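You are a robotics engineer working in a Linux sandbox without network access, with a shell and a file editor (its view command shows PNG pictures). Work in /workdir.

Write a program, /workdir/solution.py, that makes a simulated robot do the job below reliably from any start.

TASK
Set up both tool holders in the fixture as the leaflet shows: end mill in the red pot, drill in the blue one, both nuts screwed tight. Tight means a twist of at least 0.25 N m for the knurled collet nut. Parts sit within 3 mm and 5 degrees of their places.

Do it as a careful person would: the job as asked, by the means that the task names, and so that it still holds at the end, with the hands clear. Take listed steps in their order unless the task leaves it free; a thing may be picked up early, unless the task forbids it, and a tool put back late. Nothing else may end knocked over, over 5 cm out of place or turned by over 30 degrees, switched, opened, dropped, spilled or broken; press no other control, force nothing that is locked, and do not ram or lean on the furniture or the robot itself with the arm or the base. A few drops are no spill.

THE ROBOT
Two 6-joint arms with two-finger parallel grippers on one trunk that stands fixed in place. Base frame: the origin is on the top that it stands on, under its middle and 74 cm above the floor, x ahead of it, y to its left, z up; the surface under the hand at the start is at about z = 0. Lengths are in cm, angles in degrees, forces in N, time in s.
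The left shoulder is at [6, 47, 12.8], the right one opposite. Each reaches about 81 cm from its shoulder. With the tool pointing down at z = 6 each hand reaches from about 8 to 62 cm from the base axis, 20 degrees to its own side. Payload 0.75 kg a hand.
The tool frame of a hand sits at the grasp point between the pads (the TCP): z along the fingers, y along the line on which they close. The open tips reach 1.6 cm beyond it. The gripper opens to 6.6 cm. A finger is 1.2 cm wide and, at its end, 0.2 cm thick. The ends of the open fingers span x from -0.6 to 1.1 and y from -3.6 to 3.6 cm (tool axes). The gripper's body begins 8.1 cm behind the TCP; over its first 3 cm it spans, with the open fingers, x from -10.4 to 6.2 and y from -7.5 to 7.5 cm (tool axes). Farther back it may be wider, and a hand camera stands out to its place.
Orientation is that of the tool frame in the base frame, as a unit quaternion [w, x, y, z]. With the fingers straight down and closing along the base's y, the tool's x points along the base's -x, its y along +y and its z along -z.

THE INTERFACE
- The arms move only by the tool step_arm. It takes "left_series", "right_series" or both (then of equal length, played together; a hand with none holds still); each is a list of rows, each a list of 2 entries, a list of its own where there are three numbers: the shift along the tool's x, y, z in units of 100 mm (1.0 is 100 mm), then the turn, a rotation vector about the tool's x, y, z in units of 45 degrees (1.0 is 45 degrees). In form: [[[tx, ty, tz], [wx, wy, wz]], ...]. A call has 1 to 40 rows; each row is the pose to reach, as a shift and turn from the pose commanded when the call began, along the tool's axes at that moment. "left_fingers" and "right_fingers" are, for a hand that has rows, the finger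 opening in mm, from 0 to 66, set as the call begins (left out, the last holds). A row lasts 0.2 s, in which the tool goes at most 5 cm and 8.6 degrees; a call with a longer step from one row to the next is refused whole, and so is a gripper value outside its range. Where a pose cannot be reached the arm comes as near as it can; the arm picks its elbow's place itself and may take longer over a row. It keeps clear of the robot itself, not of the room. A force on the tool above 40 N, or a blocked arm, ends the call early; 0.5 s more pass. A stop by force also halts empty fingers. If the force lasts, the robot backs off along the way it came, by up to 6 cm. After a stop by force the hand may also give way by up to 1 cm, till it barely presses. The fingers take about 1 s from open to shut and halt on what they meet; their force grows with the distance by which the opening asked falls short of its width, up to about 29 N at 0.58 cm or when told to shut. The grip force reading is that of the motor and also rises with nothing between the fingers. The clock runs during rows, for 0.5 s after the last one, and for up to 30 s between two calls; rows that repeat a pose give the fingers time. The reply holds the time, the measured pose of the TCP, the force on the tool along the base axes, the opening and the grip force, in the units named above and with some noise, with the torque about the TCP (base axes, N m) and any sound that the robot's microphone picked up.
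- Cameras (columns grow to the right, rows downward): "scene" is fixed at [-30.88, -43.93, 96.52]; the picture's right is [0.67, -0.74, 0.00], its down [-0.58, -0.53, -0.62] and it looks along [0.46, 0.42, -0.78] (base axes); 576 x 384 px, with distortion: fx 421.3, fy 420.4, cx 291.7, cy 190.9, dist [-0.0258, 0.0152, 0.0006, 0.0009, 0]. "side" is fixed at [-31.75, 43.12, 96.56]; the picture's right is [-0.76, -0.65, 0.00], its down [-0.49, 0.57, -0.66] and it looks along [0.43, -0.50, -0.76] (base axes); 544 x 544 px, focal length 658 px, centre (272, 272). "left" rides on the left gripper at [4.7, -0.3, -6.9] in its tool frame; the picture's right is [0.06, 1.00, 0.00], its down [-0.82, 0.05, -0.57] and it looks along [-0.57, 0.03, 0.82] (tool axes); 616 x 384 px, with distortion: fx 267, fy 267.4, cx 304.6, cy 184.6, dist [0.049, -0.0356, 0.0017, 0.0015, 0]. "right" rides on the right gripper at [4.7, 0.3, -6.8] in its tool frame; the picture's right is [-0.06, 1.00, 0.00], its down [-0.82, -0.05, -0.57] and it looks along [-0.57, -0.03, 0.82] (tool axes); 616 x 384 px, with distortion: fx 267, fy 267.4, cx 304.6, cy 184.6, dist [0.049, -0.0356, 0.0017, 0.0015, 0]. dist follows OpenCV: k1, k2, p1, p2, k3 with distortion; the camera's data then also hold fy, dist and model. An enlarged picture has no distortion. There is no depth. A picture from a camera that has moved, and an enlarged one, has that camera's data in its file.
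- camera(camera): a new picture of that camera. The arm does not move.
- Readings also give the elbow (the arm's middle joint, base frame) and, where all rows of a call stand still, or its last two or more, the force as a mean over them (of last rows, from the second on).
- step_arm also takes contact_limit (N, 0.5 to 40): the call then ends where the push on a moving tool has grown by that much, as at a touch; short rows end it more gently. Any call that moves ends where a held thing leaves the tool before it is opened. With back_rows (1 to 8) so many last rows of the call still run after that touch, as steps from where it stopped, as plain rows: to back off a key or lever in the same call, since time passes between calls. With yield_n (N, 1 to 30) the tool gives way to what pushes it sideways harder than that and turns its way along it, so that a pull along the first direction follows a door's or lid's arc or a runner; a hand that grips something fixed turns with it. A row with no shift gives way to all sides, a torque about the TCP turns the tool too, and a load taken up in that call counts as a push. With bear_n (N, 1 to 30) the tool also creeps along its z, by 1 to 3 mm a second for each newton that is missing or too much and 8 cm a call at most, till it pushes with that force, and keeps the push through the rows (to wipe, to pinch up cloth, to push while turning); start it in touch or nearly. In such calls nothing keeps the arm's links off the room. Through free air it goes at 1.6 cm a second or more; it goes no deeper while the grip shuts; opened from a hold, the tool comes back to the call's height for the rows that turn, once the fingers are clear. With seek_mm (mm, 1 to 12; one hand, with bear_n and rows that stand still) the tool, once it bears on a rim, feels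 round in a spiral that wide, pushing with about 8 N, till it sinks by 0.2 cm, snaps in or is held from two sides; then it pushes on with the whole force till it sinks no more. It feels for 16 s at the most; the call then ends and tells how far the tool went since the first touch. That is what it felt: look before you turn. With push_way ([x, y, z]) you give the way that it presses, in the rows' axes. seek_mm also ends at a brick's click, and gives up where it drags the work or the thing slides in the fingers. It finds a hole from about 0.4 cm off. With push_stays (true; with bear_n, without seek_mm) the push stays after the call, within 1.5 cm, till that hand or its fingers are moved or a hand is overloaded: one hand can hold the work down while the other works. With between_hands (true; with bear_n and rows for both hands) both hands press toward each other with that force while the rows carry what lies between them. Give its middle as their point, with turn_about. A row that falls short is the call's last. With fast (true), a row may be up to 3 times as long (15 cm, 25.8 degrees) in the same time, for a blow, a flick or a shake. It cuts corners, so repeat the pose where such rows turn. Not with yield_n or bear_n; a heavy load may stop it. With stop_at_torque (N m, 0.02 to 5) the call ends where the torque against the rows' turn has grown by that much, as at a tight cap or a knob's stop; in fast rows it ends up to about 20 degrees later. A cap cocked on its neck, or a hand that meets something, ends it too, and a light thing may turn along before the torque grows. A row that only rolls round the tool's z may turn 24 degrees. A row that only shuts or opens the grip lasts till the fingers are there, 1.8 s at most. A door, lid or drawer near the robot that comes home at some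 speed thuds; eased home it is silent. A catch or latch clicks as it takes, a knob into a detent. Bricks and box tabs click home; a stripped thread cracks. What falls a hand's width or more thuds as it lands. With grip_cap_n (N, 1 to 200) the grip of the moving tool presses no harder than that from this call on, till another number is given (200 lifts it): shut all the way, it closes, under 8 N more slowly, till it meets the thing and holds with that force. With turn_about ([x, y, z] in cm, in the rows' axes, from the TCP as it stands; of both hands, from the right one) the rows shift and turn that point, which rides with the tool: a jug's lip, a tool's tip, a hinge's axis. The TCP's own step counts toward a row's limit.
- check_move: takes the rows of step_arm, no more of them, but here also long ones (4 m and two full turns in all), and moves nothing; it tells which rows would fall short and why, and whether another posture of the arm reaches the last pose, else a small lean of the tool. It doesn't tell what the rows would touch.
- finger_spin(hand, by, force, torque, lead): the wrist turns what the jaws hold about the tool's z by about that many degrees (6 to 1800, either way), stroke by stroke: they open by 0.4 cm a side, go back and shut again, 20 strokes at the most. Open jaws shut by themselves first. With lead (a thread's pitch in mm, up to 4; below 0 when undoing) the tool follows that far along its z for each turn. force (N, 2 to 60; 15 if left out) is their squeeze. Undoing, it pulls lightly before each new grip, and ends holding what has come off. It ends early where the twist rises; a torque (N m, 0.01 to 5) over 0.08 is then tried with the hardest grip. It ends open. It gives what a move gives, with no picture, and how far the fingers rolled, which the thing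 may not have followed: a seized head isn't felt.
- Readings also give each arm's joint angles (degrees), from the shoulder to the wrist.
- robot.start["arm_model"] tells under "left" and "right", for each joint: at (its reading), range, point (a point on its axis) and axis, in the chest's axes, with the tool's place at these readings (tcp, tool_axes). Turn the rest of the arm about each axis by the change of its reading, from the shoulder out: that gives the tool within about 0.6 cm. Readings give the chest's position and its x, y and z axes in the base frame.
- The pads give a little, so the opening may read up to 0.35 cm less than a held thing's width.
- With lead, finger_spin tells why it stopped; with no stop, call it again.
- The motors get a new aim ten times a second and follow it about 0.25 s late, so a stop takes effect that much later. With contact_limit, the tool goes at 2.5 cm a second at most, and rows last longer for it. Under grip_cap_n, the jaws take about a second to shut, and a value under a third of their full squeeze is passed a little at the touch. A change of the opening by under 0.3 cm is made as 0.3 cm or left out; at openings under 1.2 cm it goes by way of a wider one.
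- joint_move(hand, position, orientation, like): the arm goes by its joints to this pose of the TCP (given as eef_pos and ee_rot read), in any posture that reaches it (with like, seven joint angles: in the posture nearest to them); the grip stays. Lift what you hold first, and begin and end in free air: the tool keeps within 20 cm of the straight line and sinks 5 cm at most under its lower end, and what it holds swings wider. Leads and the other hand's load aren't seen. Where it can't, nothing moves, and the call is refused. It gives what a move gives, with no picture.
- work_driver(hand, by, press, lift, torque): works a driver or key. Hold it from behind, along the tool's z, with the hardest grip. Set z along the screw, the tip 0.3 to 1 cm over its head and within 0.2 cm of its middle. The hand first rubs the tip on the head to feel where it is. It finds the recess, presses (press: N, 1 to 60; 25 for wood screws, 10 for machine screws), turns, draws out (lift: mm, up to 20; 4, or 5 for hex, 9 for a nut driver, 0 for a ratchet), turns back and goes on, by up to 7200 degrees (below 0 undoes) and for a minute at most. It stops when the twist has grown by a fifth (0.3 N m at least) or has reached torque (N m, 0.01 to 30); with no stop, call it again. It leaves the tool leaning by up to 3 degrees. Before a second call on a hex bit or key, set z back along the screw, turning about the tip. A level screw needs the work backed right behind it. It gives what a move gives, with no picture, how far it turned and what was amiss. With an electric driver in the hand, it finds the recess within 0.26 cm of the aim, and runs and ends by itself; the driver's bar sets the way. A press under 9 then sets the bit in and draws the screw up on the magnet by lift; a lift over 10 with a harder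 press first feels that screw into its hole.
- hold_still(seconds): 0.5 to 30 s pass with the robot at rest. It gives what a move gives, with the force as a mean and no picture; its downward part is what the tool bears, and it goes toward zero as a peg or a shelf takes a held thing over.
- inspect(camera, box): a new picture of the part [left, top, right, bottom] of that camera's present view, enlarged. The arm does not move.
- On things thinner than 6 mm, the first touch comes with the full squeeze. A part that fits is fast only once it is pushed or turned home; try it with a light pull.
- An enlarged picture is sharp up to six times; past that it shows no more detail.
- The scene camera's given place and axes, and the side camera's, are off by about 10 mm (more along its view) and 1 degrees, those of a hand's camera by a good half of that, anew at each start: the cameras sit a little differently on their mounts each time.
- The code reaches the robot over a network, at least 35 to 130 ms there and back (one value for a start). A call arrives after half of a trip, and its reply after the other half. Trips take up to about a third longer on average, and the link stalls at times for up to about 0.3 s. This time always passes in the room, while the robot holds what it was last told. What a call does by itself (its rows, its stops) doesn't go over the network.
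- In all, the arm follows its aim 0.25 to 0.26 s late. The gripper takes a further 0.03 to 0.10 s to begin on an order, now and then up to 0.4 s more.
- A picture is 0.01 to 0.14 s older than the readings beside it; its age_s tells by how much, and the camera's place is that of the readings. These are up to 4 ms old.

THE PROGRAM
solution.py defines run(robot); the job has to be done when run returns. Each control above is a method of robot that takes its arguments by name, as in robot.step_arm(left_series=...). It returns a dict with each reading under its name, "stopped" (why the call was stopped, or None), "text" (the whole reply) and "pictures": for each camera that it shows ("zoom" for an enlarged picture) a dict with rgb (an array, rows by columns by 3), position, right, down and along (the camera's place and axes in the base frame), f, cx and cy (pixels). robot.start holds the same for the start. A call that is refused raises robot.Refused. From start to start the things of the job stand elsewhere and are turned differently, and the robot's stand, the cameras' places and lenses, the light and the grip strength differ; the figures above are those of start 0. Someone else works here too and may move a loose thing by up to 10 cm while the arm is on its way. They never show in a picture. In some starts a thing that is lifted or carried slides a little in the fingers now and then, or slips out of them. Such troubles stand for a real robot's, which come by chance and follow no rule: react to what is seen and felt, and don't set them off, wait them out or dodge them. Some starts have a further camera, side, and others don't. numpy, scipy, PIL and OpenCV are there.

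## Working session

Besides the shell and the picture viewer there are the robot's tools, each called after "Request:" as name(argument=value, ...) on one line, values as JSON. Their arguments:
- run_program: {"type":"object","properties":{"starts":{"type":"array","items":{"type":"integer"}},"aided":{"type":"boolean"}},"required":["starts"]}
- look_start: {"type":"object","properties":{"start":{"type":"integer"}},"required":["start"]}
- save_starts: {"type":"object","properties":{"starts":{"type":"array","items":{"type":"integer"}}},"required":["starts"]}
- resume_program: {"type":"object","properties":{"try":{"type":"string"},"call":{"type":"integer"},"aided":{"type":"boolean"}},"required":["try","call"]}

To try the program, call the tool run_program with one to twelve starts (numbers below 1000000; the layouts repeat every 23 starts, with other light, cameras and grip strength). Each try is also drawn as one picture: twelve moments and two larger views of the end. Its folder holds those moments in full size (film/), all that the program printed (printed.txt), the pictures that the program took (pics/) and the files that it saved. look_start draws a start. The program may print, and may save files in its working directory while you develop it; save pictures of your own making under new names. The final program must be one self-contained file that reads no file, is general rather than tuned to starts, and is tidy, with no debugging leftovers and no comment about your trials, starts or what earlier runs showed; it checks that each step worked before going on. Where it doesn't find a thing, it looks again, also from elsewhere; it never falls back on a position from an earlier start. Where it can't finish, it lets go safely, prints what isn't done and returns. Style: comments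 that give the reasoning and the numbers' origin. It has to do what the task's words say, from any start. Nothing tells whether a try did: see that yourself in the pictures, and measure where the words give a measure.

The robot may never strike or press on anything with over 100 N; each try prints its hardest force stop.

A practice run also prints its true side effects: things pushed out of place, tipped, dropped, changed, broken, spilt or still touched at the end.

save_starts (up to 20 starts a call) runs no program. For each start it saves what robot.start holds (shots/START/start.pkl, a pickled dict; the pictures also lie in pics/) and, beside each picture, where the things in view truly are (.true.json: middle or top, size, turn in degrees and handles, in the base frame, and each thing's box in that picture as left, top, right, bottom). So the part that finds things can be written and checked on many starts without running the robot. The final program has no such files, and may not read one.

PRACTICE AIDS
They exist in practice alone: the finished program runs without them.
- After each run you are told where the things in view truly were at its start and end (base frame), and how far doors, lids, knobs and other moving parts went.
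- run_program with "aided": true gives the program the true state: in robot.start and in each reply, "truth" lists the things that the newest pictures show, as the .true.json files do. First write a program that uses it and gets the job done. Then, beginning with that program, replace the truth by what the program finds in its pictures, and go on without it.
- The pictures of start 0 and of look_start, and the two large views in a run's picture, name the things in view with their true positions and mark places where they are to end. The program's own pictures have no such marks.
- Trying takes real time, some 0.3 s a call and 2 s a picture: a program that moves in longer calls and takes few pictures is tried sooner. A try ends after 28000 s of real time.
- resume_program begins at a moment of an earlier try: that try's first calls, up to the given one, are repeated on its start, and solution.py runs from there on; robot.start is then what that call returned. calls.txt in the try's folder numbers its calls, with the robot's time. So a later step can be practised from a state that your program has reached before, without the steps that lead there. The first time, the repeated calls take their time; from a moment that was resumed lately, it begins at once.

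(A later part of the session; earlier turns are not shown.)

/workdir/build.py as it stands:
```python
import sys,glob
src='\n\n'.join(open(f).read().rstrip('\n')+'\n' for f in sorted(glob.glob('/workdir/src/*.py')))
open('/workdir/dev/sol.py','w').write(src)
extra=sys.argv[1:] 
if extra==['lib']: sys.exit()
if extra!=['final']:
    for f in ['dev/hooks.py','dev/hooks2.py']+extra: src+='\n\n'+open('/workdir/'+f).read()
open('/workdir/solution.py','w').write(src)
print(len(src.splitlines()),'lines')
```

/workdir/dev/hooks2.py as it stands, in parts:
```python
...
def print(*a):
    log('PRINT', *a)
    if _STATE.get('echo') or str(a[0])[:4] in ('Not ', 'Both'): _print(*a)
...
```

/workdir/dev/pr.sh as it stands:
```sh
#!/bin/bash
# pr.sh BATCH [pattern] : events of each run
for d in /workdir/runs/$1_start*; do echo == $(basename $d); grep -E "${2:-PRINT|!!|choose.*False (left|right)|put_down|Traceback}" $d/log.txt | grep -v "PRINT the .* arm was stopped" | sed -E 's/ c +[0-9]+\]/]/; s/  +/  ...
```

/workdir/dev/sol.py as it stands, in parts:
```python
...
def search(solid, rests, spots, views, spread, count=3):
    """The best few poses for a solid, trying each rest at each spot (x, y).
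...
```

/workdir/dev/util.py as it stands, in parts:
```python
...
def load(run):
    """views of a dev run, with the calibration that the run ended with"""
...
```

```bash
cd /workdir; bash dev/pr.sh 038 "PRINT|!!|Traceback" | grep -v "Not done" | cut -c1-110
```

```text
== 038_start101
[35 149.8] PRINT SHUT cap 200 w 0.7 z [24.61 -30.31 5.24] lev 0.1 F [-0.6, -0.2, 8.4]
[56 192.5] PRINT SHUT cap 12 w 0.7 z [-1.13 -22.04 1.89] lev 2.9 F [1.3, -0.4, -0.1]
[80 235.8] PRINT SHUT cap 200 w 0.7 z [-3.09 -22.01 1.81] lev 0.4 F [0.1, -0.3, 0.4]
[103 277.3] PRINT SHUT cap 12 w 0.7 z [-3.56 -27.65 1.9 ] lev -2.4 F [0.6, -1.2, -0.5]
[120 311.5] PRINT the drill is no longer where it was
[130 333.1] PRINT SHUT cap 12 w 0.7 z [-2.34 -22.42 1.82] lev 0.2 F [0.0, 0.3, 0.0]
[152 371.9] PRINT SHUT cap 200 w 0.64 z [-3.2 -25.22 1.83] lev -1.7 F [0.9, 1.1, -0.5]
[174 413.3] PRINT SHUT cap 12 w 0.7 z [-3.25 -24.3 1.87] lev 2.9 F [-0.2, 0.9, 0.2]
[195 451.9] PRINT SHUT cap 200 w 0.64 z [-3.33 -27.92 1.86] lev -2.8 F [-1.2, 1.1, -0.3]
== 038_start104
[27 120.3] PRINT SHUT cap 200 w 0.68 z [21.13 -32.5 5.1 ] lev -0.2 F [-0.5, 0.8, 7.2]
[51 168.2] PRINT SHUT cap 12 w 0.68 z [0.18 -16.43 1.9 ] lev 2.1 F [1.1, 3.7, 0.2]
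[54 173.6] !! step_arm stopped in row 7 (right hand): the held thing left the tool; the commanded pose is now 
[55 174.4] PRINT SHUT cap 12 w 0.0 z [-1.84 -20.31 8.86] lev 0.1 F [1.4, -0.5, -1.6]
[73 209.2] PRINT SHUT cap 200 w 0.68 z [-3.89 -20.01 1.86] lev -2.1 F [-1.0, -1.6, 0.0]
[95 247.9] PRINT SHUT cap 12 w 0.68 z [-3.94 -19.54 1.84] lev 2.1 F [-1.0, 2.1, -1.8]
[117 286.7] PRINT SHUT cap 200 w 0.68 z [-2.86 -16.56 1.88] lev -2.9 F [0.1, -1.3, -0.1]
[142 333.1] PRINT SHUT cap 12 w 0.68 z [-3.92 -17.06 1.8 ] lev 1.9 F [-0.6, -1.0, -0.6]
[145 337.9] !! step_arm stopped in row 5 (right hand): the held thing left the tool; the commanded pose is now
[146 338.7] PRINT SHUT cap 12 w 0.04 z [-2.19 -15.66 9.11] lev -0.1 F [-0.5, 3.1, 2.1]
[163 365.5] PRINT SHUT cap 200 w 0.65 z [-2.25 -14.39 1.8 ] lev -1.1 F [0.0, -1.3, 0.2]
[185 407.6] PRINT SHUT cap 12 w 0.72 z [-1.2 -16.06 1.84] lev 1.7 F [-1.7, 4.0, 0.4]
[207 448.3] PRINT SHUT cap 200 w 0.68 z [-3.99 -18.55 1.77] lev -1.1 F [0.8, 0.5, 0.4]
== 038_start105
[33 144.2] PRINT SHUT cap 200 w 0.68 z [25.9 -28.07 5.08] lev 0.3 F [1.6, 0.7, 7.5]
[56 195.7] PRINT SHUT cap 12 w 0.68 z [33.31 -39.49 1.71] lev -0.8 F [3.7, 0.9, 2.2]
[81 238.0] PRINT SHUT cap 200 w 0.65 z [31.62 -39.45 1.81] lev -0.8 F [-0.3, -1.4, 0.7]
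[104 284.5] PRINT SHUT cap 12 w 0.65 z [30.68 -38.87 1.84] lev -2.6 F [-1.6, -1.0, 0.1]
[126 329.3] PRINT SHUT cap 200 w 0.68 z [30.78 -39.27 1.85] lev -0.1 F [0.5, 0.4, -0.6]
[150 376.8] PRINT SHUT cap 12 w 0.68 z [31.68 -39.95 1.89] lev 2.1 F [3.4, 0.0, 0.7]
[171 418.8] PRINT SHUT cap 200 w 0.68 z [34.68 -39.45 1.91] lev -1.4 F [-2.3, -0.3, 0.2]
[192 460.6] PRINT SHUT cap 12 w 0.65 z [28.67 -41.2 1.94] lev 1.8 F [0.8, 0.3, 0.6]
[214 505.3] PRINT SHUT cap 200 w 0.68 z [28.98 -40.91 1.9 ] lev -0.9 F [3.1, 0.2, -0.9]
== 038_start106
[30 119.8] PRINT SHUT cap 200 w 0.67 z [23.38 -30.3 5.01] lev 0.2 F [-0.9, 0.5, 8.4]
[55 170.3] PRINT SHUT cap 12 w 0.64 z [29.43 -12.82 1.78] lev -0.2 F [0.1, -0.3, -0.8]
[79 216.4] PRINT SHUT cap 200 w 0.67 z [30.07 -14.06 1.9 ] lev 2.7 F [1.9, 1.6, -0.4]
[103 261.9] PRINT SHUT cap 12 w 0.7 z [28.65 -9.98 1.83] lev 0.7 F [1.3, 1.3, 0.4]
[119 294.8] PRINT the drill is no longer where it was
[137 339.7] PRINT SHUT cap 12 w 0.67 z [27.47 -24.12 1.83] lev 2.1 F [-1.2, -1.0, 0.1]
[162 385.8] PRINT SHUT cap 200 w 0.62 z [26.59 -5.83 1.9 ] lev -2.0 F [-1.1, -0.6, 0.5]
[184 427.3] PRINT SHUT cap 12 w 0.64 z [26.45 -7.46 1.94] lev -3.2 F [0.2, 0.7, 0.2]
[206 468.4] PRINT SHUT cap 200 w 0.67 z [27.02 -8.29 1.94] lev 3.1 F [-1.6, -0.3, -0.2]
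```

```bash
cd /workdir; python3 build.py final; python3 -m pyflakes solution.py 2>&1 | head; awk 'length>110' solution.py | wc -l; grep -n -i -E "\bstart\b|trial|\brun[s]?\b|debug|earlier|practice|truth|open\(" solution.py | cut -c1-150; cp solution.py final_v1.py; cat src/10_geom.py
```

```text
2378 lines
python3.13: No module named pyflakes
0
622:    def repeats(self, earlier, thing):
623:        """Whether a held thing shows just where it did in an earlier view. In any light, its
627:        now, then = (view.texture * mask[..., None] for view in (self, earlier))
700:    """The best pose near the given ones, by random trials that close in on it round by round."""
811:# The arms. Lengths, ranges and joint order are those of robot.start["arm_model"].
917:        self.read(robot.start)
919:        picture = robot.start['pictures'][side]
1083:    def line(self, goal, start=None):
1085:        start = self.tool if start is None else start
1086:        step = untwist(inverse(start) @ goal)
1088:        return self.solve(start @ twist(np.linspace(0, 1, count + 1)[1:, None] * step))
1178:    trials = 1e-4 * np.vstack([0 * x, np.eye(len(x))])[:, None]
1186:        terms, stands = unpack(x + trials)
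1406:    def look_at(self, arm, points, distance, earlier=(), but=(), slant=0.0):
1409:            for q in self.viewpoints(arm, points, distance * scale, earlier, but, least):
1416:    def viewpoints(self, arm, points, distance, earlier, but, slant):
1418:        in the earlier views. slant is the least angle of the line of sight from the vertical."""
1420:        for view in earlier:
1449:    def look_over(self, arm, name, earlier=(), slant=0.0):
1455:        return self.look_at(arm, some(points, 40), 18 + thing.solid.radius, earlier, [name], slant)
1527:    def look_at_fixture(self, arm, earlier):
1532:        return self.look_at(arm, points, 32, earlier, ['fixture'], 15 * DEG)
2011:        run = np.sqrt(np.maximum(lever @ lever - heights ** 2, 0)) - np.linalg.norm(lever[:2])
2012:        shifts = np.outer(np.maximum(run, 0), unit(lever * (1, 1, 0))) + np.outer(heights - point[2], Z)
2050:# counts as put in: a holder may still rest on the keys, a nut on the start of its thread.
2228:        start, snug, twists = arm.q[5], False, []
2243:            arm.roll(start - arm.q[5], wait=3, opening=self.grasp.opening)
2365:def run(robot):
# ---------------------------------------------------------------------------------------------
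# Poses. All of these take stacks of arguments as well as single ones.
# ---------------------------------------------------------------------------------------------

def unit(v):
    return v / (np.linalg.norm(v, axis=-1, keepdims=True) + 1e-12)


def pose(shift=(0, 0, 0), turn=(0, 0, 0)):
    """The pose with this origin and this rotation vector."""
    shift, turn = np.broadcast_arrays(np.asarray(shift, float), np.asarray(turn, float))
    T = np.zeros(shift.shape[:-1] + (4, 4))
    R = Rotation.from_rotvec(turn.reshape(-1, 3).copy()).as_matrix()
    T[..., :3, :3] = R.reshape(shift.shape + (3,))
    T[..., :3, 3] = shift
    T[..., 3, 3] = 1
    return T


def spin(axis, angle):
    return pose(turn=np.multiply.outer(angle, axis))


def twist(x):
    """The pose for six numbers: a shift and a rotation vector."""
    return pose(x[..., :3], x[..., 3:])


def untwist(T):
    turn = Rotation.from_matrix(T[..., :3, :3].reshape(-1, 3, 3)).as_rotvec()
    return np.concatenate([T[..., :3, 3], turn.reshape(T.shape[:-2] + (3,))], -1)


def inverse(T):
    out = T.copy()
    out[..., :3, :3] = np.swapaxes(T[..., :3, :3], -1, -2)
    out[..., :3, 3:] = -out[..., :3, :3] @ T[..., :3, 3:]
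    return out


def rotate(T, vectors):
    return np.asarray(vectors, float) @ np.swapaxes(T[..., :3, :3], -1, -2)


def place(T, points):
    """Points, given in the frame T, in the frame that T is given in."""
    points = np.asarray(points, float)
    return rotate(T, points) + (T[..., None, :3, 3] if points.ndim > 1 else T[..., :3, 3])


def about(point, turn):
    return pose(point) @ turn @ pose(-point)


def aligning(a, b):
    """The smallest turn that takes direction a to direction b."""
    axis = np.cross(a, b)
    return pose(turn=unit(axis) * np.arctan2(np.linalg.norm(axis), a @ b))


def angle_between(a, b):
    return np.arccos(np.clip((unit(a) * unit(b)).sum(-1), -1, 1))


def heading(v):
    return np.arctan2(v[..., 1], v[..., 0])


def wrap(angle, period=2 * np.pi):
    return (angle + period / 2) % period - period / 2


def grid(*axes):
    return np.stack(np.meshgrid(*axes, indexing='ij'), -1).reshape(-1, len(axes))
```

Request:
run_program(starts=[20,21,22,115,116,117])

```text
start 20: the program ran to its end; ended at 922 s after 443 calls; force stops 0; side effects: none; picture: runs/039_start20/film.png
truly, at the start (base frame, cm): tightening fixture middle [17.2, -3.5, 5.0], turned 67.0 degrees; tool holder middle [4.8, 25.8, 2.3], turned 51.0 degrees; red collet middle [11.8, -20.7, 2.5], turned -98.0 degrees; end mill middle [24.6, -22.6, 4.9], turned -98.0 degrees; tool holder middle [19.2, 20.9, 2.6], turned -95.0 degrees; blue collet middle [10.7, -27.6, 2.5], turned -98.0 degrees; twist drill middle [23.6, -29.5, 4.9], turned -98.0 degrees; knurled collet nut middle [18.3, -21.7, 3.3], turned -98.0 degrees; knurled collet nut middle [17.3, -28.6, 3.3], turned -98.0 degrees; collet board middle [17.4, -25.1, 1.2], turned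 -98.0 degrees
truly, at the end (base frame, cm): tightening fixture middle [17.2, -3.5, 5.0], turned 67.0 degrees; tool holder middle [19.0, 0.6, 8.4], turned -114.0 degrees; red collet middle [15.4, -7.7, 14.3], turned -109.0 degrees; end mill middle [15.4, -7.7, 15.5], turned -84.0 degrees; tool holder middle [15.4, -7.7, 8.4], turned -114.0 degrees; blue collet middle [18.9, 0.6, 14.3], turned -105.0 degrees; twist drill middle [18.9, 0.6, 15.5], turned -90.0 degrees; knurled collet nut middle [15.4, -7.7, 15.0], turned -105.0 degrees; knurled collet nut middle [19.0, 0.6, 15.0], turned -102.0 degrees; collet board middle [17.4, -25.1, 1.2], turned -98.0 degrees
the nut for the red pot holds 0.48 N m by the reading
the nut for the blue pot holds 0.48 N m by the reading
Both tool holders are set up.

start 21: the program ran to its end; ended at 1878 s after 896 calls; force stops 0; side effects: none; picture: runs/039_start21/film.png
truly, at the start (base frame, cm): tightening fixture middle [17.0, -4.0, 5.0], turned 102.0 degrees; tool holder middle [11.7, 7.2, 2.3], turned -88.0 degrees; red collet middle [28.1, -24.4, 1.7], turned 116.0 degrees; end mill middle [22.5, -23.8, 4.9], turned -91.0 degrees; tool holder middle [31.4, 17.9, 2.1], turned 175.0 degrees; blue collet middle [9.3, -30.5, 2.5], turned -91.0 degrees; twist drill middle [22.3, -30.8, 4.9], turned -91.0 degrees; knurled collet nut middle [16.1, -23.6, 3.3], turned -91.0 degrees; knurled collet nut middle [15.9, -30.6, 3.3], turned -91.0 degrees; collet board middle [15.6, -27.1, 1.2], turned -91.0 degrees; taper stand middle [18.1, 19.7, 4.3], turned -87.0 degrees
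truly, at the end (base frame, cm): tightening fixture middle [17.0, -4.0, 5.0], turned 102.0 degrees; tool holder middle [16.1, 0.4, 9.3], turned -39.0 degrees; red collet middle [17.9, -8.4, 14.3], turned 139.0 degrees; end mill middle [17.9, -8.4, 15.5], turned -73.0 degrees; tool holder middle [17.9, -8.5, 8.4], turned 100.0 degrees; blue collet middle [16.2, 0.3, 15.2], turned 80.0 degrees; twist drill middle [22.3, -30.8, 4.9], turned -91.0 degrees; knurled collet nut middle [17.9, -8.5, 15.0], turned -68.0 degrees; knurled collet nut middle [15.9, -30.6, 3.3], turned -91.0 degrees; collet board middle [15.6, -27.1, 1.2], turned -91.0 degrees; taper stand middle [18.1, 19.7, 4.3], turned -87.0 degrees
the fingers missed the collet for the blue pot
the fingers missed the collet for the blue pot
the nut for the red pot holds 0.49 N m by the reading
the fingers missed the collet for the blue pot
the fingers missed the collet for the blue pot
the collet for the blue pot cannot be held over its pot like that
the collet for the blue pot cannot be held over its pot like that
the collet for the blue pot cannot be held over its pot like that
the collet for the blue pot cannot be held over its pot like that
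Not done: collet for the blue pot, drill, nut for the blue pot

start 22: the program ran to its end; ended at 873 s after 414 calls; force stops 0; side effects: none; picture: runs/039_start22/film.png
truly, at the start (base frame, cm): tightening fixture middle [13.0, -4.0, 5.0], turned -90.0 degrees; tool holder middle [11.3, 31.9, 2.1], turned 166.0 degrees; red collet middle [9.5, -21.7, 2.5], turned -106.0 degrees; end mill middle [22.0, -25.4, 4.9], turned -106.0 degrees; tool holder middle [20.5, 18.2, 3.4], turned -30.0 degrees; blue collet middle [7.5, -28.4, 2.5], turned -106.0 degrees; twist drill middle [20.0, -32.1, 4.9], turned -106.0 degrees; knurled collet nut middle [15.8, -23.6, 3.3], turned -106.0 degrees; knurled collet nut middle [13.9, -30.3, 3.3], turned -106.0 degrees; collet board middle [14.5, -26.8, 1.2], turned -106.0 degrees; tool set leaflet middle [40.3, -13.5, 13.3], turned -90.0 degrees
truly, at the end (base frame, cm): tightening fixture middle [13.0, -4.0, 5.0], turned -90.0 degrees; tool holder middle [13.0, 0.5, 8.4], turned -91.0 degrees; red collet middle [13.0, 0.5, 14.3], turned -117.0 degrees; end mill middle [13.0, 0.6, 15.5], turned -79.0 degrees; tool holder middle [13.0, -8.5, 8.4], turned -91.0 degrees; blue collet middle [13.0, -8.5, 14.3], turned -75.0 degrees; twist drill middle [13.0, -8.5, 15.5], turned -74.0 degrees; knurled collet nut middle [13.0, 0.5, 15.0], turned -116.0 degrees; knurled collet nut middle [13.0, -8.5, 15.0], turned -150.0 degrees; tool set leaflet middle [40.3, -13.5, 13.3], turned -90.0 degrees; collet board middle [14.5, -26.8, 1.2], turned -106.0 degrees
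the drill did not go in
the nut for the blue pot holds 0.49 N m by the reading
the nut for the red pot holds 0.49 N m by the reading
Both tool holders are set up.

start 115: the program ran to its end; ended at 860 s after 390 calls; force stops 0; side effects: none; picture: runs/039_start115/film.png
truly, at the start (base frame, cm): tightening fixture middle [18.3, -9.0, 5.0], turned 0.0 degrees; tool holder middle [20.2, 17.2, 2.3], turned -130.0 degrees; red collet middle [9.7, -24.7, 2.5], turned -82.0 degrees; end mill middle [22.6, -23.0, 4.9], turned -82.0 degrees; tool holder middle [20.3, 23.9, 1.9], turned -6.0 degrees; blue collet middle [10.6, -31.6, 2.5], turned -82.0 degrees; twist drill middle [23.5, -29.9, 4.9], turned -82.0 degrees; knurled collet nut middle [16.2, -23.8, 3.3], turned -82.0 degrees; knurled collet nut middle [17.2, -30.7, 3.3], turned -82.0 degrees; collet board middle [16.3, -27.3, 1.2], turned -82.0 degrees
truly, at the end (base frame, cm): tightening fixture middle [18.3, -9.0, 5.0], turned 0.0 degrees; tool holder middle [22.8, -9.0, 8.4], turned 179.0 degrees; red collet middle [13.8, -9.0, 14.3], turned -90.0 degrees; end mill middle [13.8, -9.0, 15.5], turned -86.0 degrees; tool holder middle [13.8, -9.0, 8.4], turned 179.0 degrees; blue collet middle [22.8, -9.0, 14.3], turned -88.0 degrees; twist drill middle [22.8, -9.0, 15.5], turned -53.0 degrees; knurled collet nut middle [13.8, -9.0, 15.0], turned -98.0 degrees; knurled collet nut middle [22.8, -9.0, 15.0], turned -72.0 degrees; collet board middle [16.3, -27.3, 1.2], turned -82.0 degrees; tool set leaflet middle [44.6, -7.1, 13.3], turned -89.0 degrees
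the nut for the blue pot holds 0.48 N m by the reading
the nut for the red pot holds 0.52 N m by the reading
Both tool holders are set up.

start 116: the program ran to its end; ended at 979 s after 412 calls; force stops 0; side effects: none; picture: runs/039_start116/film.png
truly, at the start (base frame, cm): tightening fixture middle [13.0, -4.0, 5.0], turned -90.0 degrees; tool holder middle [-0.9, 27.4, 2.1], turned 58.0 degrees; red collet middle [25.0, -30.9, 1.7], turned -116.0 degrees; end mill middle [24.1, -19.3, 4.9], turned -89.0 degrees; tool holder middle [31.0, 20.7, 2.1], turned -66.0 degrees; blue collet middle [8.4, -31.3, 1.7], turned 103.0 degrees; twist drill middle [24.3, -26.3, 4.9], turned -89.0 degrees; knurled collet nut middle [17.7, -19.5, 3.3], turned -89.0 degrees; knurled collet nut middle [17.9, -26.5, 3.3], turned -89.0 degrees; collet board middle [17.4, -23.0, 1.2], turned -89.0 degrees; tool set leaflet middle [45.0, -4.5, 13.3], turned -87.0 degrees
truly, at the end (base frame, cm): tightening fixture middle [13.0, -4.0, 5.0], turned -90.0 degrees; tool holder middle [13.0, 0.5, 8.4], turned -91.0 degrees; red collet middle [13.0, 0.5, 14.3], turned -118.0 degrees; end mill middle [13.0, 0.5, 15.5], turned -65.0 degrees; tool holder middle [13.0, -8.5, 8.4], turned 90.0 degrees; blue collet middle [10.9, -31.9, 1.2], turned 78.0 degrees; twist drill middle [24.3, -26.3, 4.9], turned -89.0 degrees; knurled collet nut middle [17.7, -19.5, 3.3], turned -89.0 degrees; knurled collet nut middle [13.0, 0.5, 15.0], turned -109.0 degrees; collet board middle [17.4, -23.0, 1.2], turned -89.0 degrees
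the right arm was stopped (stopped in row 7 (right hand): the held thing left the tool; the commanded pose is now the measured one)
the collet for the blue pot slipped out of the fingers
the fingers cannot get at the collet for the blue pot
the fingers cannot get at the collet for the blue pot
the fingers cannot get at the collet for the blue pot
the fingers cannot get at the collet for the blue pot
the fingers cannot get at the collet for the blue pot
the fingers cannot get at the collet for the blue pot
the nut for the red pot cannot be lined up
the nut for the red pot holds 0.58 N m by the reading
the fingers cannot get at the collet for the blue pot
the fingers cannot get at the collet for the blue pot
the fingers cannot get at the collet for the blue pot
the fingers cannot get at the collet for the blue pot
the fingers cannot get at the collet for the blue pot
the fingers cannot get at the collet for the blue pot
the fingers cannot get at the collet for the blue pot
Not done: collet for the blue pot, drill, nut for the blue pot

start 117: the program ran to its end; ended at 812 s after 363 calls; force stops 0; side effects: none; picture: runs/039_start117/film.png
truly, at the start (base frame, cm): tightening fixture middle [13.0, -4.0, 5.0], turned -90.0 degrees; tool holder middle [9.0, 10.9, 2.3], turned 99.0 degrees; red collet middle [12.2, -22.9, 2.5], turned -93.0 degrees; end mill middle [25.2, -23.5, 4.9], turned -93.0 degrees; tool holder middle [26.7, 18.2, 2.1], turned 98.0 degrees; blue collet middle [11.9, -29.9, 2.5], turned -93.0 degrees; twist drill middle [24.8, -30.5, 4.9], turned -93.0 degrees; knurled collet nut middle [18.8, -23.2, 3.3], turned -93.0 degrees; knurled collet nut middle [18.4, -30.2, 3.3], turned -93.0 degrees; collet board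 middle [18.2, -26.7, 1.2], turned -93.0 degrees; tool set leaflet middle [42.4, -8.0, 13.3], turned -81.0 degrees
truly, at the end (base frame, cm): tightening fixture middle [13.0, -4.0, 5.0], turned -90.0 degrees; tool holder middle [13.0, 0.5, 8.4], turned -91.0 degrees; red collet middle [13.0, 0.6, 14.3], turned -88.0 degrees; end mill middle [13.0, 0.6, 15.5], turned -66.0 degrees; tool holder middle [13.0, -8.5, 8.4], turned 89.0 degrees; blue collet middle [13.0, -8.4, 14.3], turned -121.0 degrees; twist drill middle [13.0, -8.4, 15.5], turned -54.0 degrees; knurled collet nut middle [13.0, 0.5, 15.0], turned 11.0 degrees; knurled collet nut middle [13.0, -8.5, 15.0], turned -74.0 degrees; collet board middle [18.2, -26.7, 1.2], turned -93.0 degrees; tool set leaflet middle [42.4, -8.0, 13.3], turned -81.0 degrees
the nut for the blue pot holds 0.49 N m by the reading
the nut for the red pot holds 0.50 N m by the reading
Both tool holders are set up.
```

```bash
cd /workdir; ls runs/039_start21 | head -20; ls runs/039_start21/pics | wc -l; ls runs/039_start21/pics | head -8; head -c 1500 runs/039_start21/calls.txt; cat runs/039_start21/printed.txt | head -30; cat runs/039_start21/pics/$(ls runs/039_start21/pics | grep json | sed -n 12p)
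```

```text
calls.txt
film
film.png
pics
printed.txt
solution.py
536
000_left.json
000_left.png
000_right.json
000_right.png
000_scene.json
000_scene.png
000_side.json
000_side.png
1 1.5 s step_arm
2 4.7 s step_arm
3 4.8 s camera
4 8.4 s step_arm
5 8.4 s camera
6 12.8 s step_arm
7 12.8 s camera
8 16.0 s step_arm
9 16.1 s camera
10 19.6 s step_arm
11 26.1 s step_arm
12 26.2 s camera
13 29.8 s step_arm
14 29.9 s camera
15 32.7 s step_arm
16 32.7 s camera
17 37.1 s step_arm
18 37.2 s camera
19 60.0 s step_arm
20 63.6 s step_arm
21 63.7 s camera
22 70.5 s step_arm
23 70.5 s camera
24 94.1 s step_arm
25 94.1 s camera
26 102.0 s step_arm
27 102.1 s camera
28 110.1 s step_arm
29 110.2 s camera
30 120.9 s step_arm
31 121.1 s camera
32 138.9 s step_arm
33 146.5 s step_arm
34 146.8 s camera
35 149.6 s step_arm
36 151.2 s step_arm
37 154.0 s step_arm
38 154.1 s camera
39 163.2 s step_arm
40 163.3 s camera
41 166.7 s step_arm
42 166.7 s camera
43 171.7 s step_arm
44 174.3 s step_arm
45 174.3 s camera
46 176.0 s step_arm
47 176.9 s step_arm
48 179.1 s step_arm
49 184.6 s step_arm
50 189.2 s step_arm
51 189.2 s camera
52 193.2 s step_arm
53 193.3 s camera
54 196.2 s step_arm
55 196.2 s camera
56 199.5 s step_arm
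57 200.6 s step_arm
58 206.8 s step_arm
59 206.9 s camera
60 208.0 s step_arm
61 210.2 s step_arm
62 211.2 s step_arm
63 212.1 s step_arm
64 213.1 s step_arm
65 214.9 s step_arm
66 216.2 s step_arm
67 217.2 s step_arm
68 219.4 s step_arm
69 221.4 s step_arm
70 221.4 s camera
71 225.4 s step_arm
72 225.5 s camera
73 232.3 s step_arm
74 236.8 s step_arm
75 236.8 s camera
76 239.3 s step_arm
77 240.3 s step_arm
78 241.3 s step_arm
79 243.0 s step_arm
80 245.0 s the fingers missed the collet for the blue pot
the fingers missed the collet for the blue pot
the nut for the red pot holds 0.49 N m by the reading
the fingers missed the collet for the blue pot
the fingers missed the collet for the blue pot
the collet for the blue pot cannot be held over its pot like that
the collet for the blue pot cannot be held over its pot like that
the collet for the blue pot cannot be held over its pot like that
the collet for the blue pot cannot be held over its pot like that
Not done: collet for the blue pot, drill, nut for the blue pot
{"position": [12.66, 17.02, 36.13], "right": [0.8459, -0.3771, 0.3772], "down": [-0.5332, -0.6154, 0.5804], "along": [0.0132, -0.6921, -0.7217], "f": 267.0, "cx": 304.6, "cy": 184.6, "fy": 267.4, "dist": [0.049, -0.0356, 0.0017, 0.0015, 0], "model": "radial", "age_s": 0.032}
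```

View /workdir/runs/039_start21/film.png

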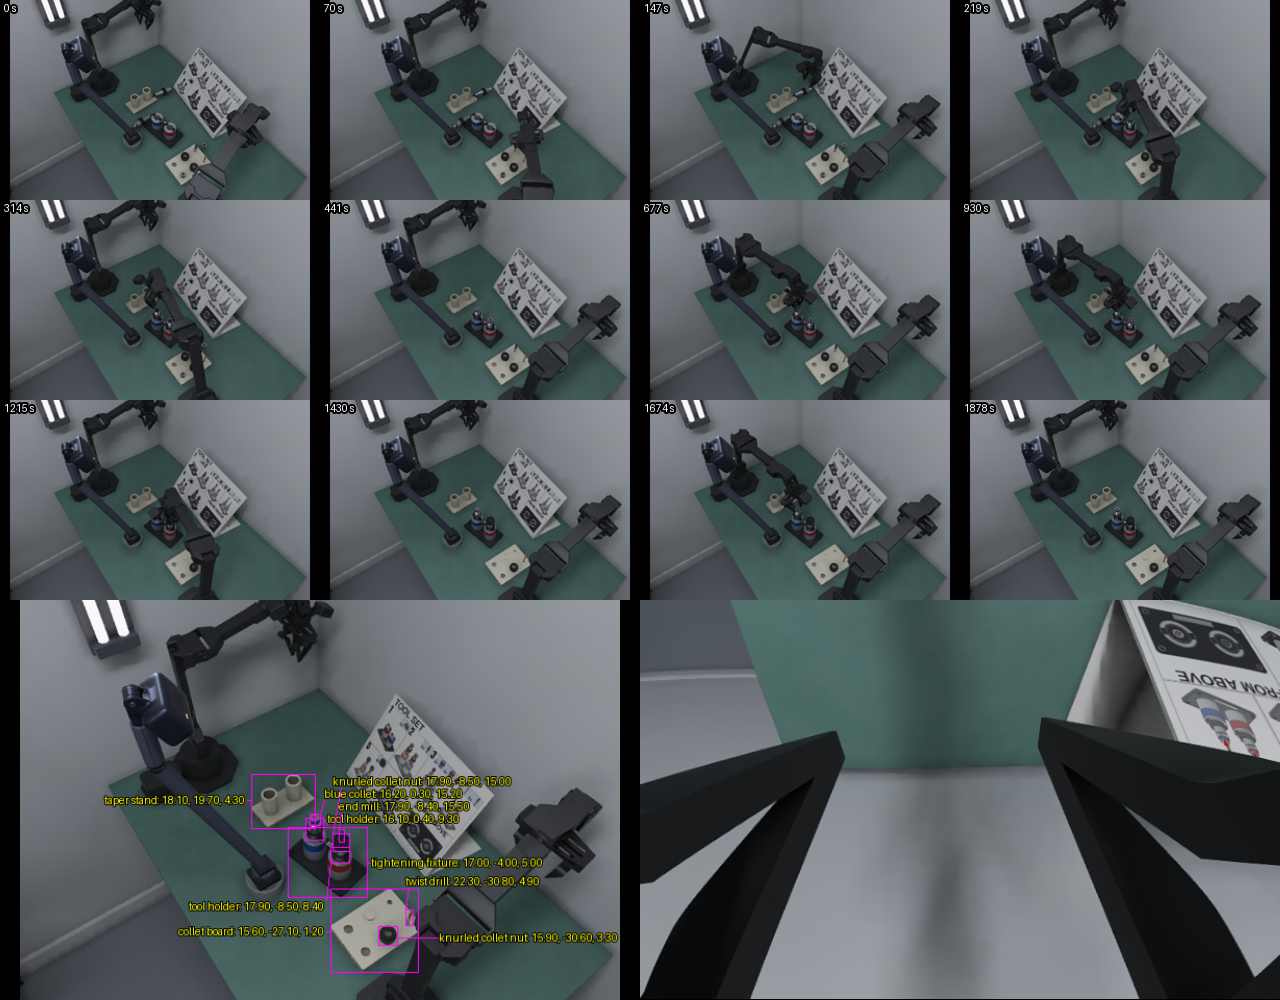

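```bash
cd /workdir; python3 - <<'E'
import json,glob
calls=[l.split() for l in open('runs/039_start21/calls.txt')]
cam=[c for c in calls if c[3]=='camera']
fs=sorted(f for f in glob.glob('runs/039_start21/pics/*.json') if not f.split('/')[-1].startswith('000'))
print(len(cam),len(fs))
for c,f in list(zip(cam,fs))[14:52]:
    j=json.load(open(f)); print(c[0],c[1],f.split('/')[-1],j['position'])
E
cat dev/mont.py 2>/dev/null || cat mont.py
```

```text
264 264
34 146.8 046_left.json [41.89, 16.23, 14.32]
38 154.1 050_left.json [39.41, 16.45, 16.43]
40 163.3 053_left.json [22.75, -5.93, 25.5]
42 166.7 055_left.json [22.31, -5.94, 26.21]
45 174.3 059_left.json [22.52, -6.0, 18.14]
51 189.2 066_right.json [19.28, -11.83, 29.38]
53 193.3 068_right.json [13.48, -9.73, 29.16]
55 196.2 071_right.json [13.98, -9.99, 28.56]
59 206.9 076_right.json [18.27, -12.25, 22.52]
70 221.4 088_right.json [19.27, -11.85, 28.46]
72 225.5 090_right.json [13.68, -9.55, 27.65]
75 236.8 094_left.json [5.72, 9.57, 16.3]
81 245.0 101_left.json [5.34, 7.99, 12.24]
83 251.9 103_left.json [35.14, 27.46, 16.1]
92 268.4 113_left.json [37.31, 29.04, 36.11]
94 271.8 115_left.json [42.73, 12.01, 23.69]
96 278.1 118_left.json [30.72, 25.1, 14.08]
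101 285.3 123_left.json [33.0, 26.29, 10.64]
103 291.7 125_left.json [21.15, 0.96, 25.84]
106 299.0 129_left.json [21.14, 0.79, 17.82]
112 313.6 136_right.json [17.3, -2.92, 29.1]
114 317.6 138_right.json [11.63, -0.92, 28.96]
116 323.1 140_right.json [24.98, -27.14, 17.49]
121 329.7 145_right.json [24.94, -26.97, 13.51]
123 334.1 148_right.json [16.2, -11.8, 26.48]
125 336.4 150_right.json [16.19, -11.85, 25.9]
129 341.4 154_right.json [16.26, -11.82, 23.37]
134 348.9 159_right.json [8.47, -16.57, 34.99]
136 351.9 162_right.json [21.91, -19.03, 32.09]
138 356.4 164_right.json [4.83, -29.43, 18.53]
143 363.1 169_right.json [4.76, -29.21, 14.43]
145 368.0 171_right.json [14.41, -3.45, 26.89]
147 371.2 174_right.json [14.41, -3.44, 26.19]
152 377.4 179_right.json [14.37, -3.53, 24.11]
157 384.2 184_right.json [18.45, -10.17, 33.21]
159 386.9 186_right.json [25.54, -13.71, 25.51]
161 389.5 188_right.json [19.79, -13.04, 28.05]
163 392.5 191_right.json [31.16, -10.37, 27.66]
import sys, cv2, numpy as np
def mont(files,out,cols=2,scale=1.0,labels=True):
    ims=[cv2.imread(f) if isinstance(f,str) else f for f in files]
    ims=[cv2.resize(i,None,fx=scale,fy=scale,interpolation=cv2.INTER_CUBIC if scale>1 else cv2.INTER_AREA) for i in ims]
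    h=max(i.shape[0] for i in ims); w=max(i.shape[1] for i in ims)
    rows=(len(ims)+cols-1)//cols
    M=np.zeros((rows*h,cols*w,3),np.uint8)
    for k,i in enumerate(ims):
        r,c=divmod(k,cols); M[r*h:r*h+i.shape[0],c*w:c*w+i.shape[1]]=i
        if labels and isinstance(files[k],str):
            p=files[k].split('/'); cv2.putText(M,p[-3][-10:]+' '+p[-1][:-4] if len(p)>2 else p[-1],(c*w+3,r*h+12),0,0.42,(0,255,255),1)
    cv2.imwrite(out,M)
if __name__=='__main__':
    mont(sys.argv[4:],sys.argv[1],int(sys.argv[2]),float(sys.argv[3]))
```

```bash
cd /workdir; P=runs/039_start21/pics; python3 mont.py /tmp/m.png 2 1.0 $P/088_right.png $P/090_right.png $P/136_right.png $P/138_right.png
```

```text
(no output)
```

View /tmp/m.png

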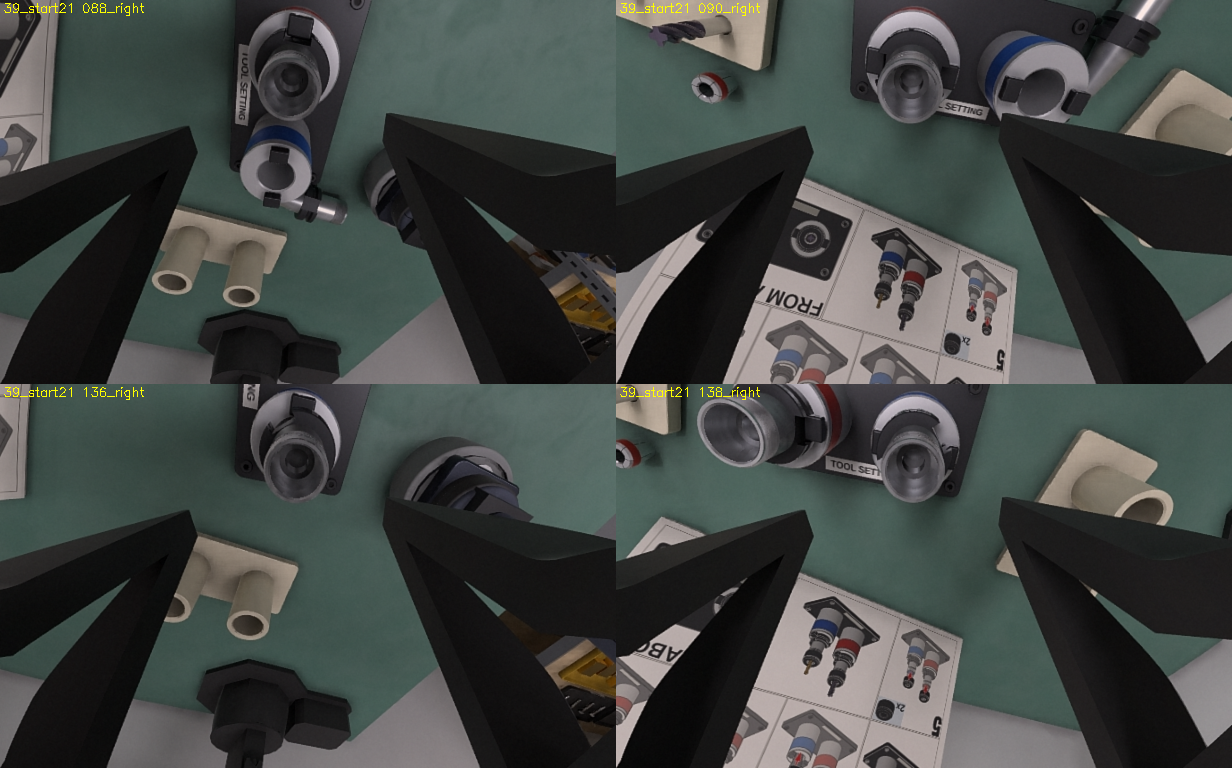

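```bash
cd /workdir; grep -h -E "inspect \('(red|blue)', 'holder'\)" runs/03[1346]_*/log.txt runs/035*/log.txt | sed -E "s/.*inspect \('(.).*holder'\)/\1/; s/  +/ /g; s/\[ /[/g" > /tmp/ins.txt; wc -l /tmp/ins.txt; head -5 /tmp/ins.txt; grep -n "inspect" dev/hooks2.py; python3 - <<'E'
import re,numpy as np
rows=[]
for l in open('/tmp/ins.txt'):
    m=re.search(r'(True|False) \[(.*?)\] tilt (\S+) yaw (\S+) .*TRUE foot (\S+) off (\S+) tilt (\S+) yaw (\S+) fix \[.*\] (\S+)',l)
    if not m: continue
    z=float(m[2].split()[2]); w=lambda a:(a+90)%180-90
    rows.append((m[1]=='True',z,float(m[3]),w(float(m[4])),float(m[5]),float(m[7]),w(float(m[8])-float(m[9]))))
R=np.array(rows); np.set_printoptions(precision=2,suppress=True,linewidth=170)
for lab,s in (('seated',R[:,4]<2.1),('keys',(R[:,4]>=2.1)&(R[:,4]<3.2))):
    r=R[s]; print(lab,len(r),'ok',r[:,0].mean(),'z',np.sort(r[:,1])); print(' yaw err',np.sort(np.abs((r[:,3]-r[:,6]+90)%180-90)).round())
E
```

```text
118 /tmp/ins.txt
b True [0.03 0.13 1.83] tilt 0.7 yaw 0 (0.71, 443, 0.04) ag 0.64 TRUE foot 1.9 off 0.2 tilt 0 yaw 0 fix [18.3, -9.0] 0.0
r True [0.1 -0.12 2.69] tilt 0.2 yaw -31 (0.69, 463, 0.07) ag 9.00 TRUE foot 2.8 off 0.2 tilt 0 yaw -31 fix [18.3, -9.0] 0.0
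r True [0.02 0.11 1.82] tilt 0.5 yaw -0 (0.71, 440, 0.07) ag 9.00 TRUE foot 1.9 off 0.3 tilt 0 yaw 0 fix [18.3, -9.0] 0.0
b True [-0.47 -0.25 1.96] tilt 4.9 yaw -14 (0.54, 345, 0.13) ag 0.64 TRUE foot 2.7 off 0.9 tilt 4 yaw -4 fix [13.1, -4.4] -91.0
r True [0. 0.18 2.67] tilt 0.8 yaw 82 (0.53, 430, 0.14) ag 9.00 TRUE foot 2.8 off 0.9 tilt 0 yaw 88 fix [13.1, -4.4] -91.0
42:_trace(Job, 'inspect', _insp)
64:for _n in ('confirm', 'measure', 'inspect'): _after(Job, _n)
seated 59 ok 1.0 z [1.73 1.75 1.76 1.76 1.76 1.77 1.77 1.78 1.78 1.79 1.79 1.79 1.79 1.79 1.79 1.79 1.79 1.8  1.8  1.8  1.8  1.81 1.81 1.81 1.81 1.82 1.82 1.82 1.82 1.82 1.82 1.82 1.82
 1.82 1.83 1.83 1.83 1.83 1.83 1.83 1.84 1.84 1.84 1.84 1.84 1.85 1.85 1.85 1.85 1.85 1.85 1.85 1.86 1.86 1.86 1.87 1.89 1.89 1.9 ]
 yaw err [ 0.  0.  2.  3. 13. 13. 13. 14. 14. 14. 82. 88. 88. 88. 88. 88. 89. 89. 89. 89. 89. 89. 89. 89. 89. 89. 89. 89. 89. 90. 90. 90. 90. 90. 90. 90. 90. 90. 90. 90. 90. 90.
 90. 90. 90. 90. 90. 90. 90. 90. 90. 90. 90. 90. 90. 90. 90. 90. 90.]
keys 59 ok 0.9830508474576272 z [1.94 1.96 2.04 2.52 2.55 2.58 2.59 2.62 2.65 2.65 2.66 2.66 2.67 2.67 2.67 2.68 2.68 2.68 2.68 2.68 2.69 2.69 2.69 2.69 2.69 2.69 2.7  2.7  2.7  2.7  2.7  2.7  2.7
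 2.71 2.71 2.71 2.72 2.72 2.72 2.72 2.72 2.73 2.73 2.73 2.73 2.73 2.74 2.74 2.74 2.75 2.75 2.76 2.76 2.77 2.77 2.8  2.86 2.9  3.21]
 yaw err [ 0.  3.  4. 13. 13. 13. 14. 14. 79. 81. 82. 83. 85. 88. 89. 89. 89. 89. 89. 89. 89. 89. 89. 89. 89. 89. 90. 90. 90. 90. 90. 90. 90. 90. 90. 90. 90. 90. 90. 90. 90. 90.
 90. 90. 90. 90. 90. 90. 90. 90. 90. 90. 90. 90. 90. 90. 90. 90. 90.]
```

Request:
save_starts(starts=[20,21,22,116])

```text
shots/20: start.pkl, pics/000_scene.true.json, pics/000_right.true.json, pics/000_left.true.json, pics/000_side.true.json
shots/21: start.pkl, pics/000_scene.true.json, pics/000_right.true.json, pics/000_left.true.json, pics/000_side.true.json
shots/22: start.pkl, pics/000_scene.true.json, pics/000_right.true.json, pics/000_left.true.json, pics/000_side.true.json
shots/116: start.pkl, pics/000_scene.true.json, pics/000_right.true.json, pics/000_left.true.json, pics/000_side.true.json
```

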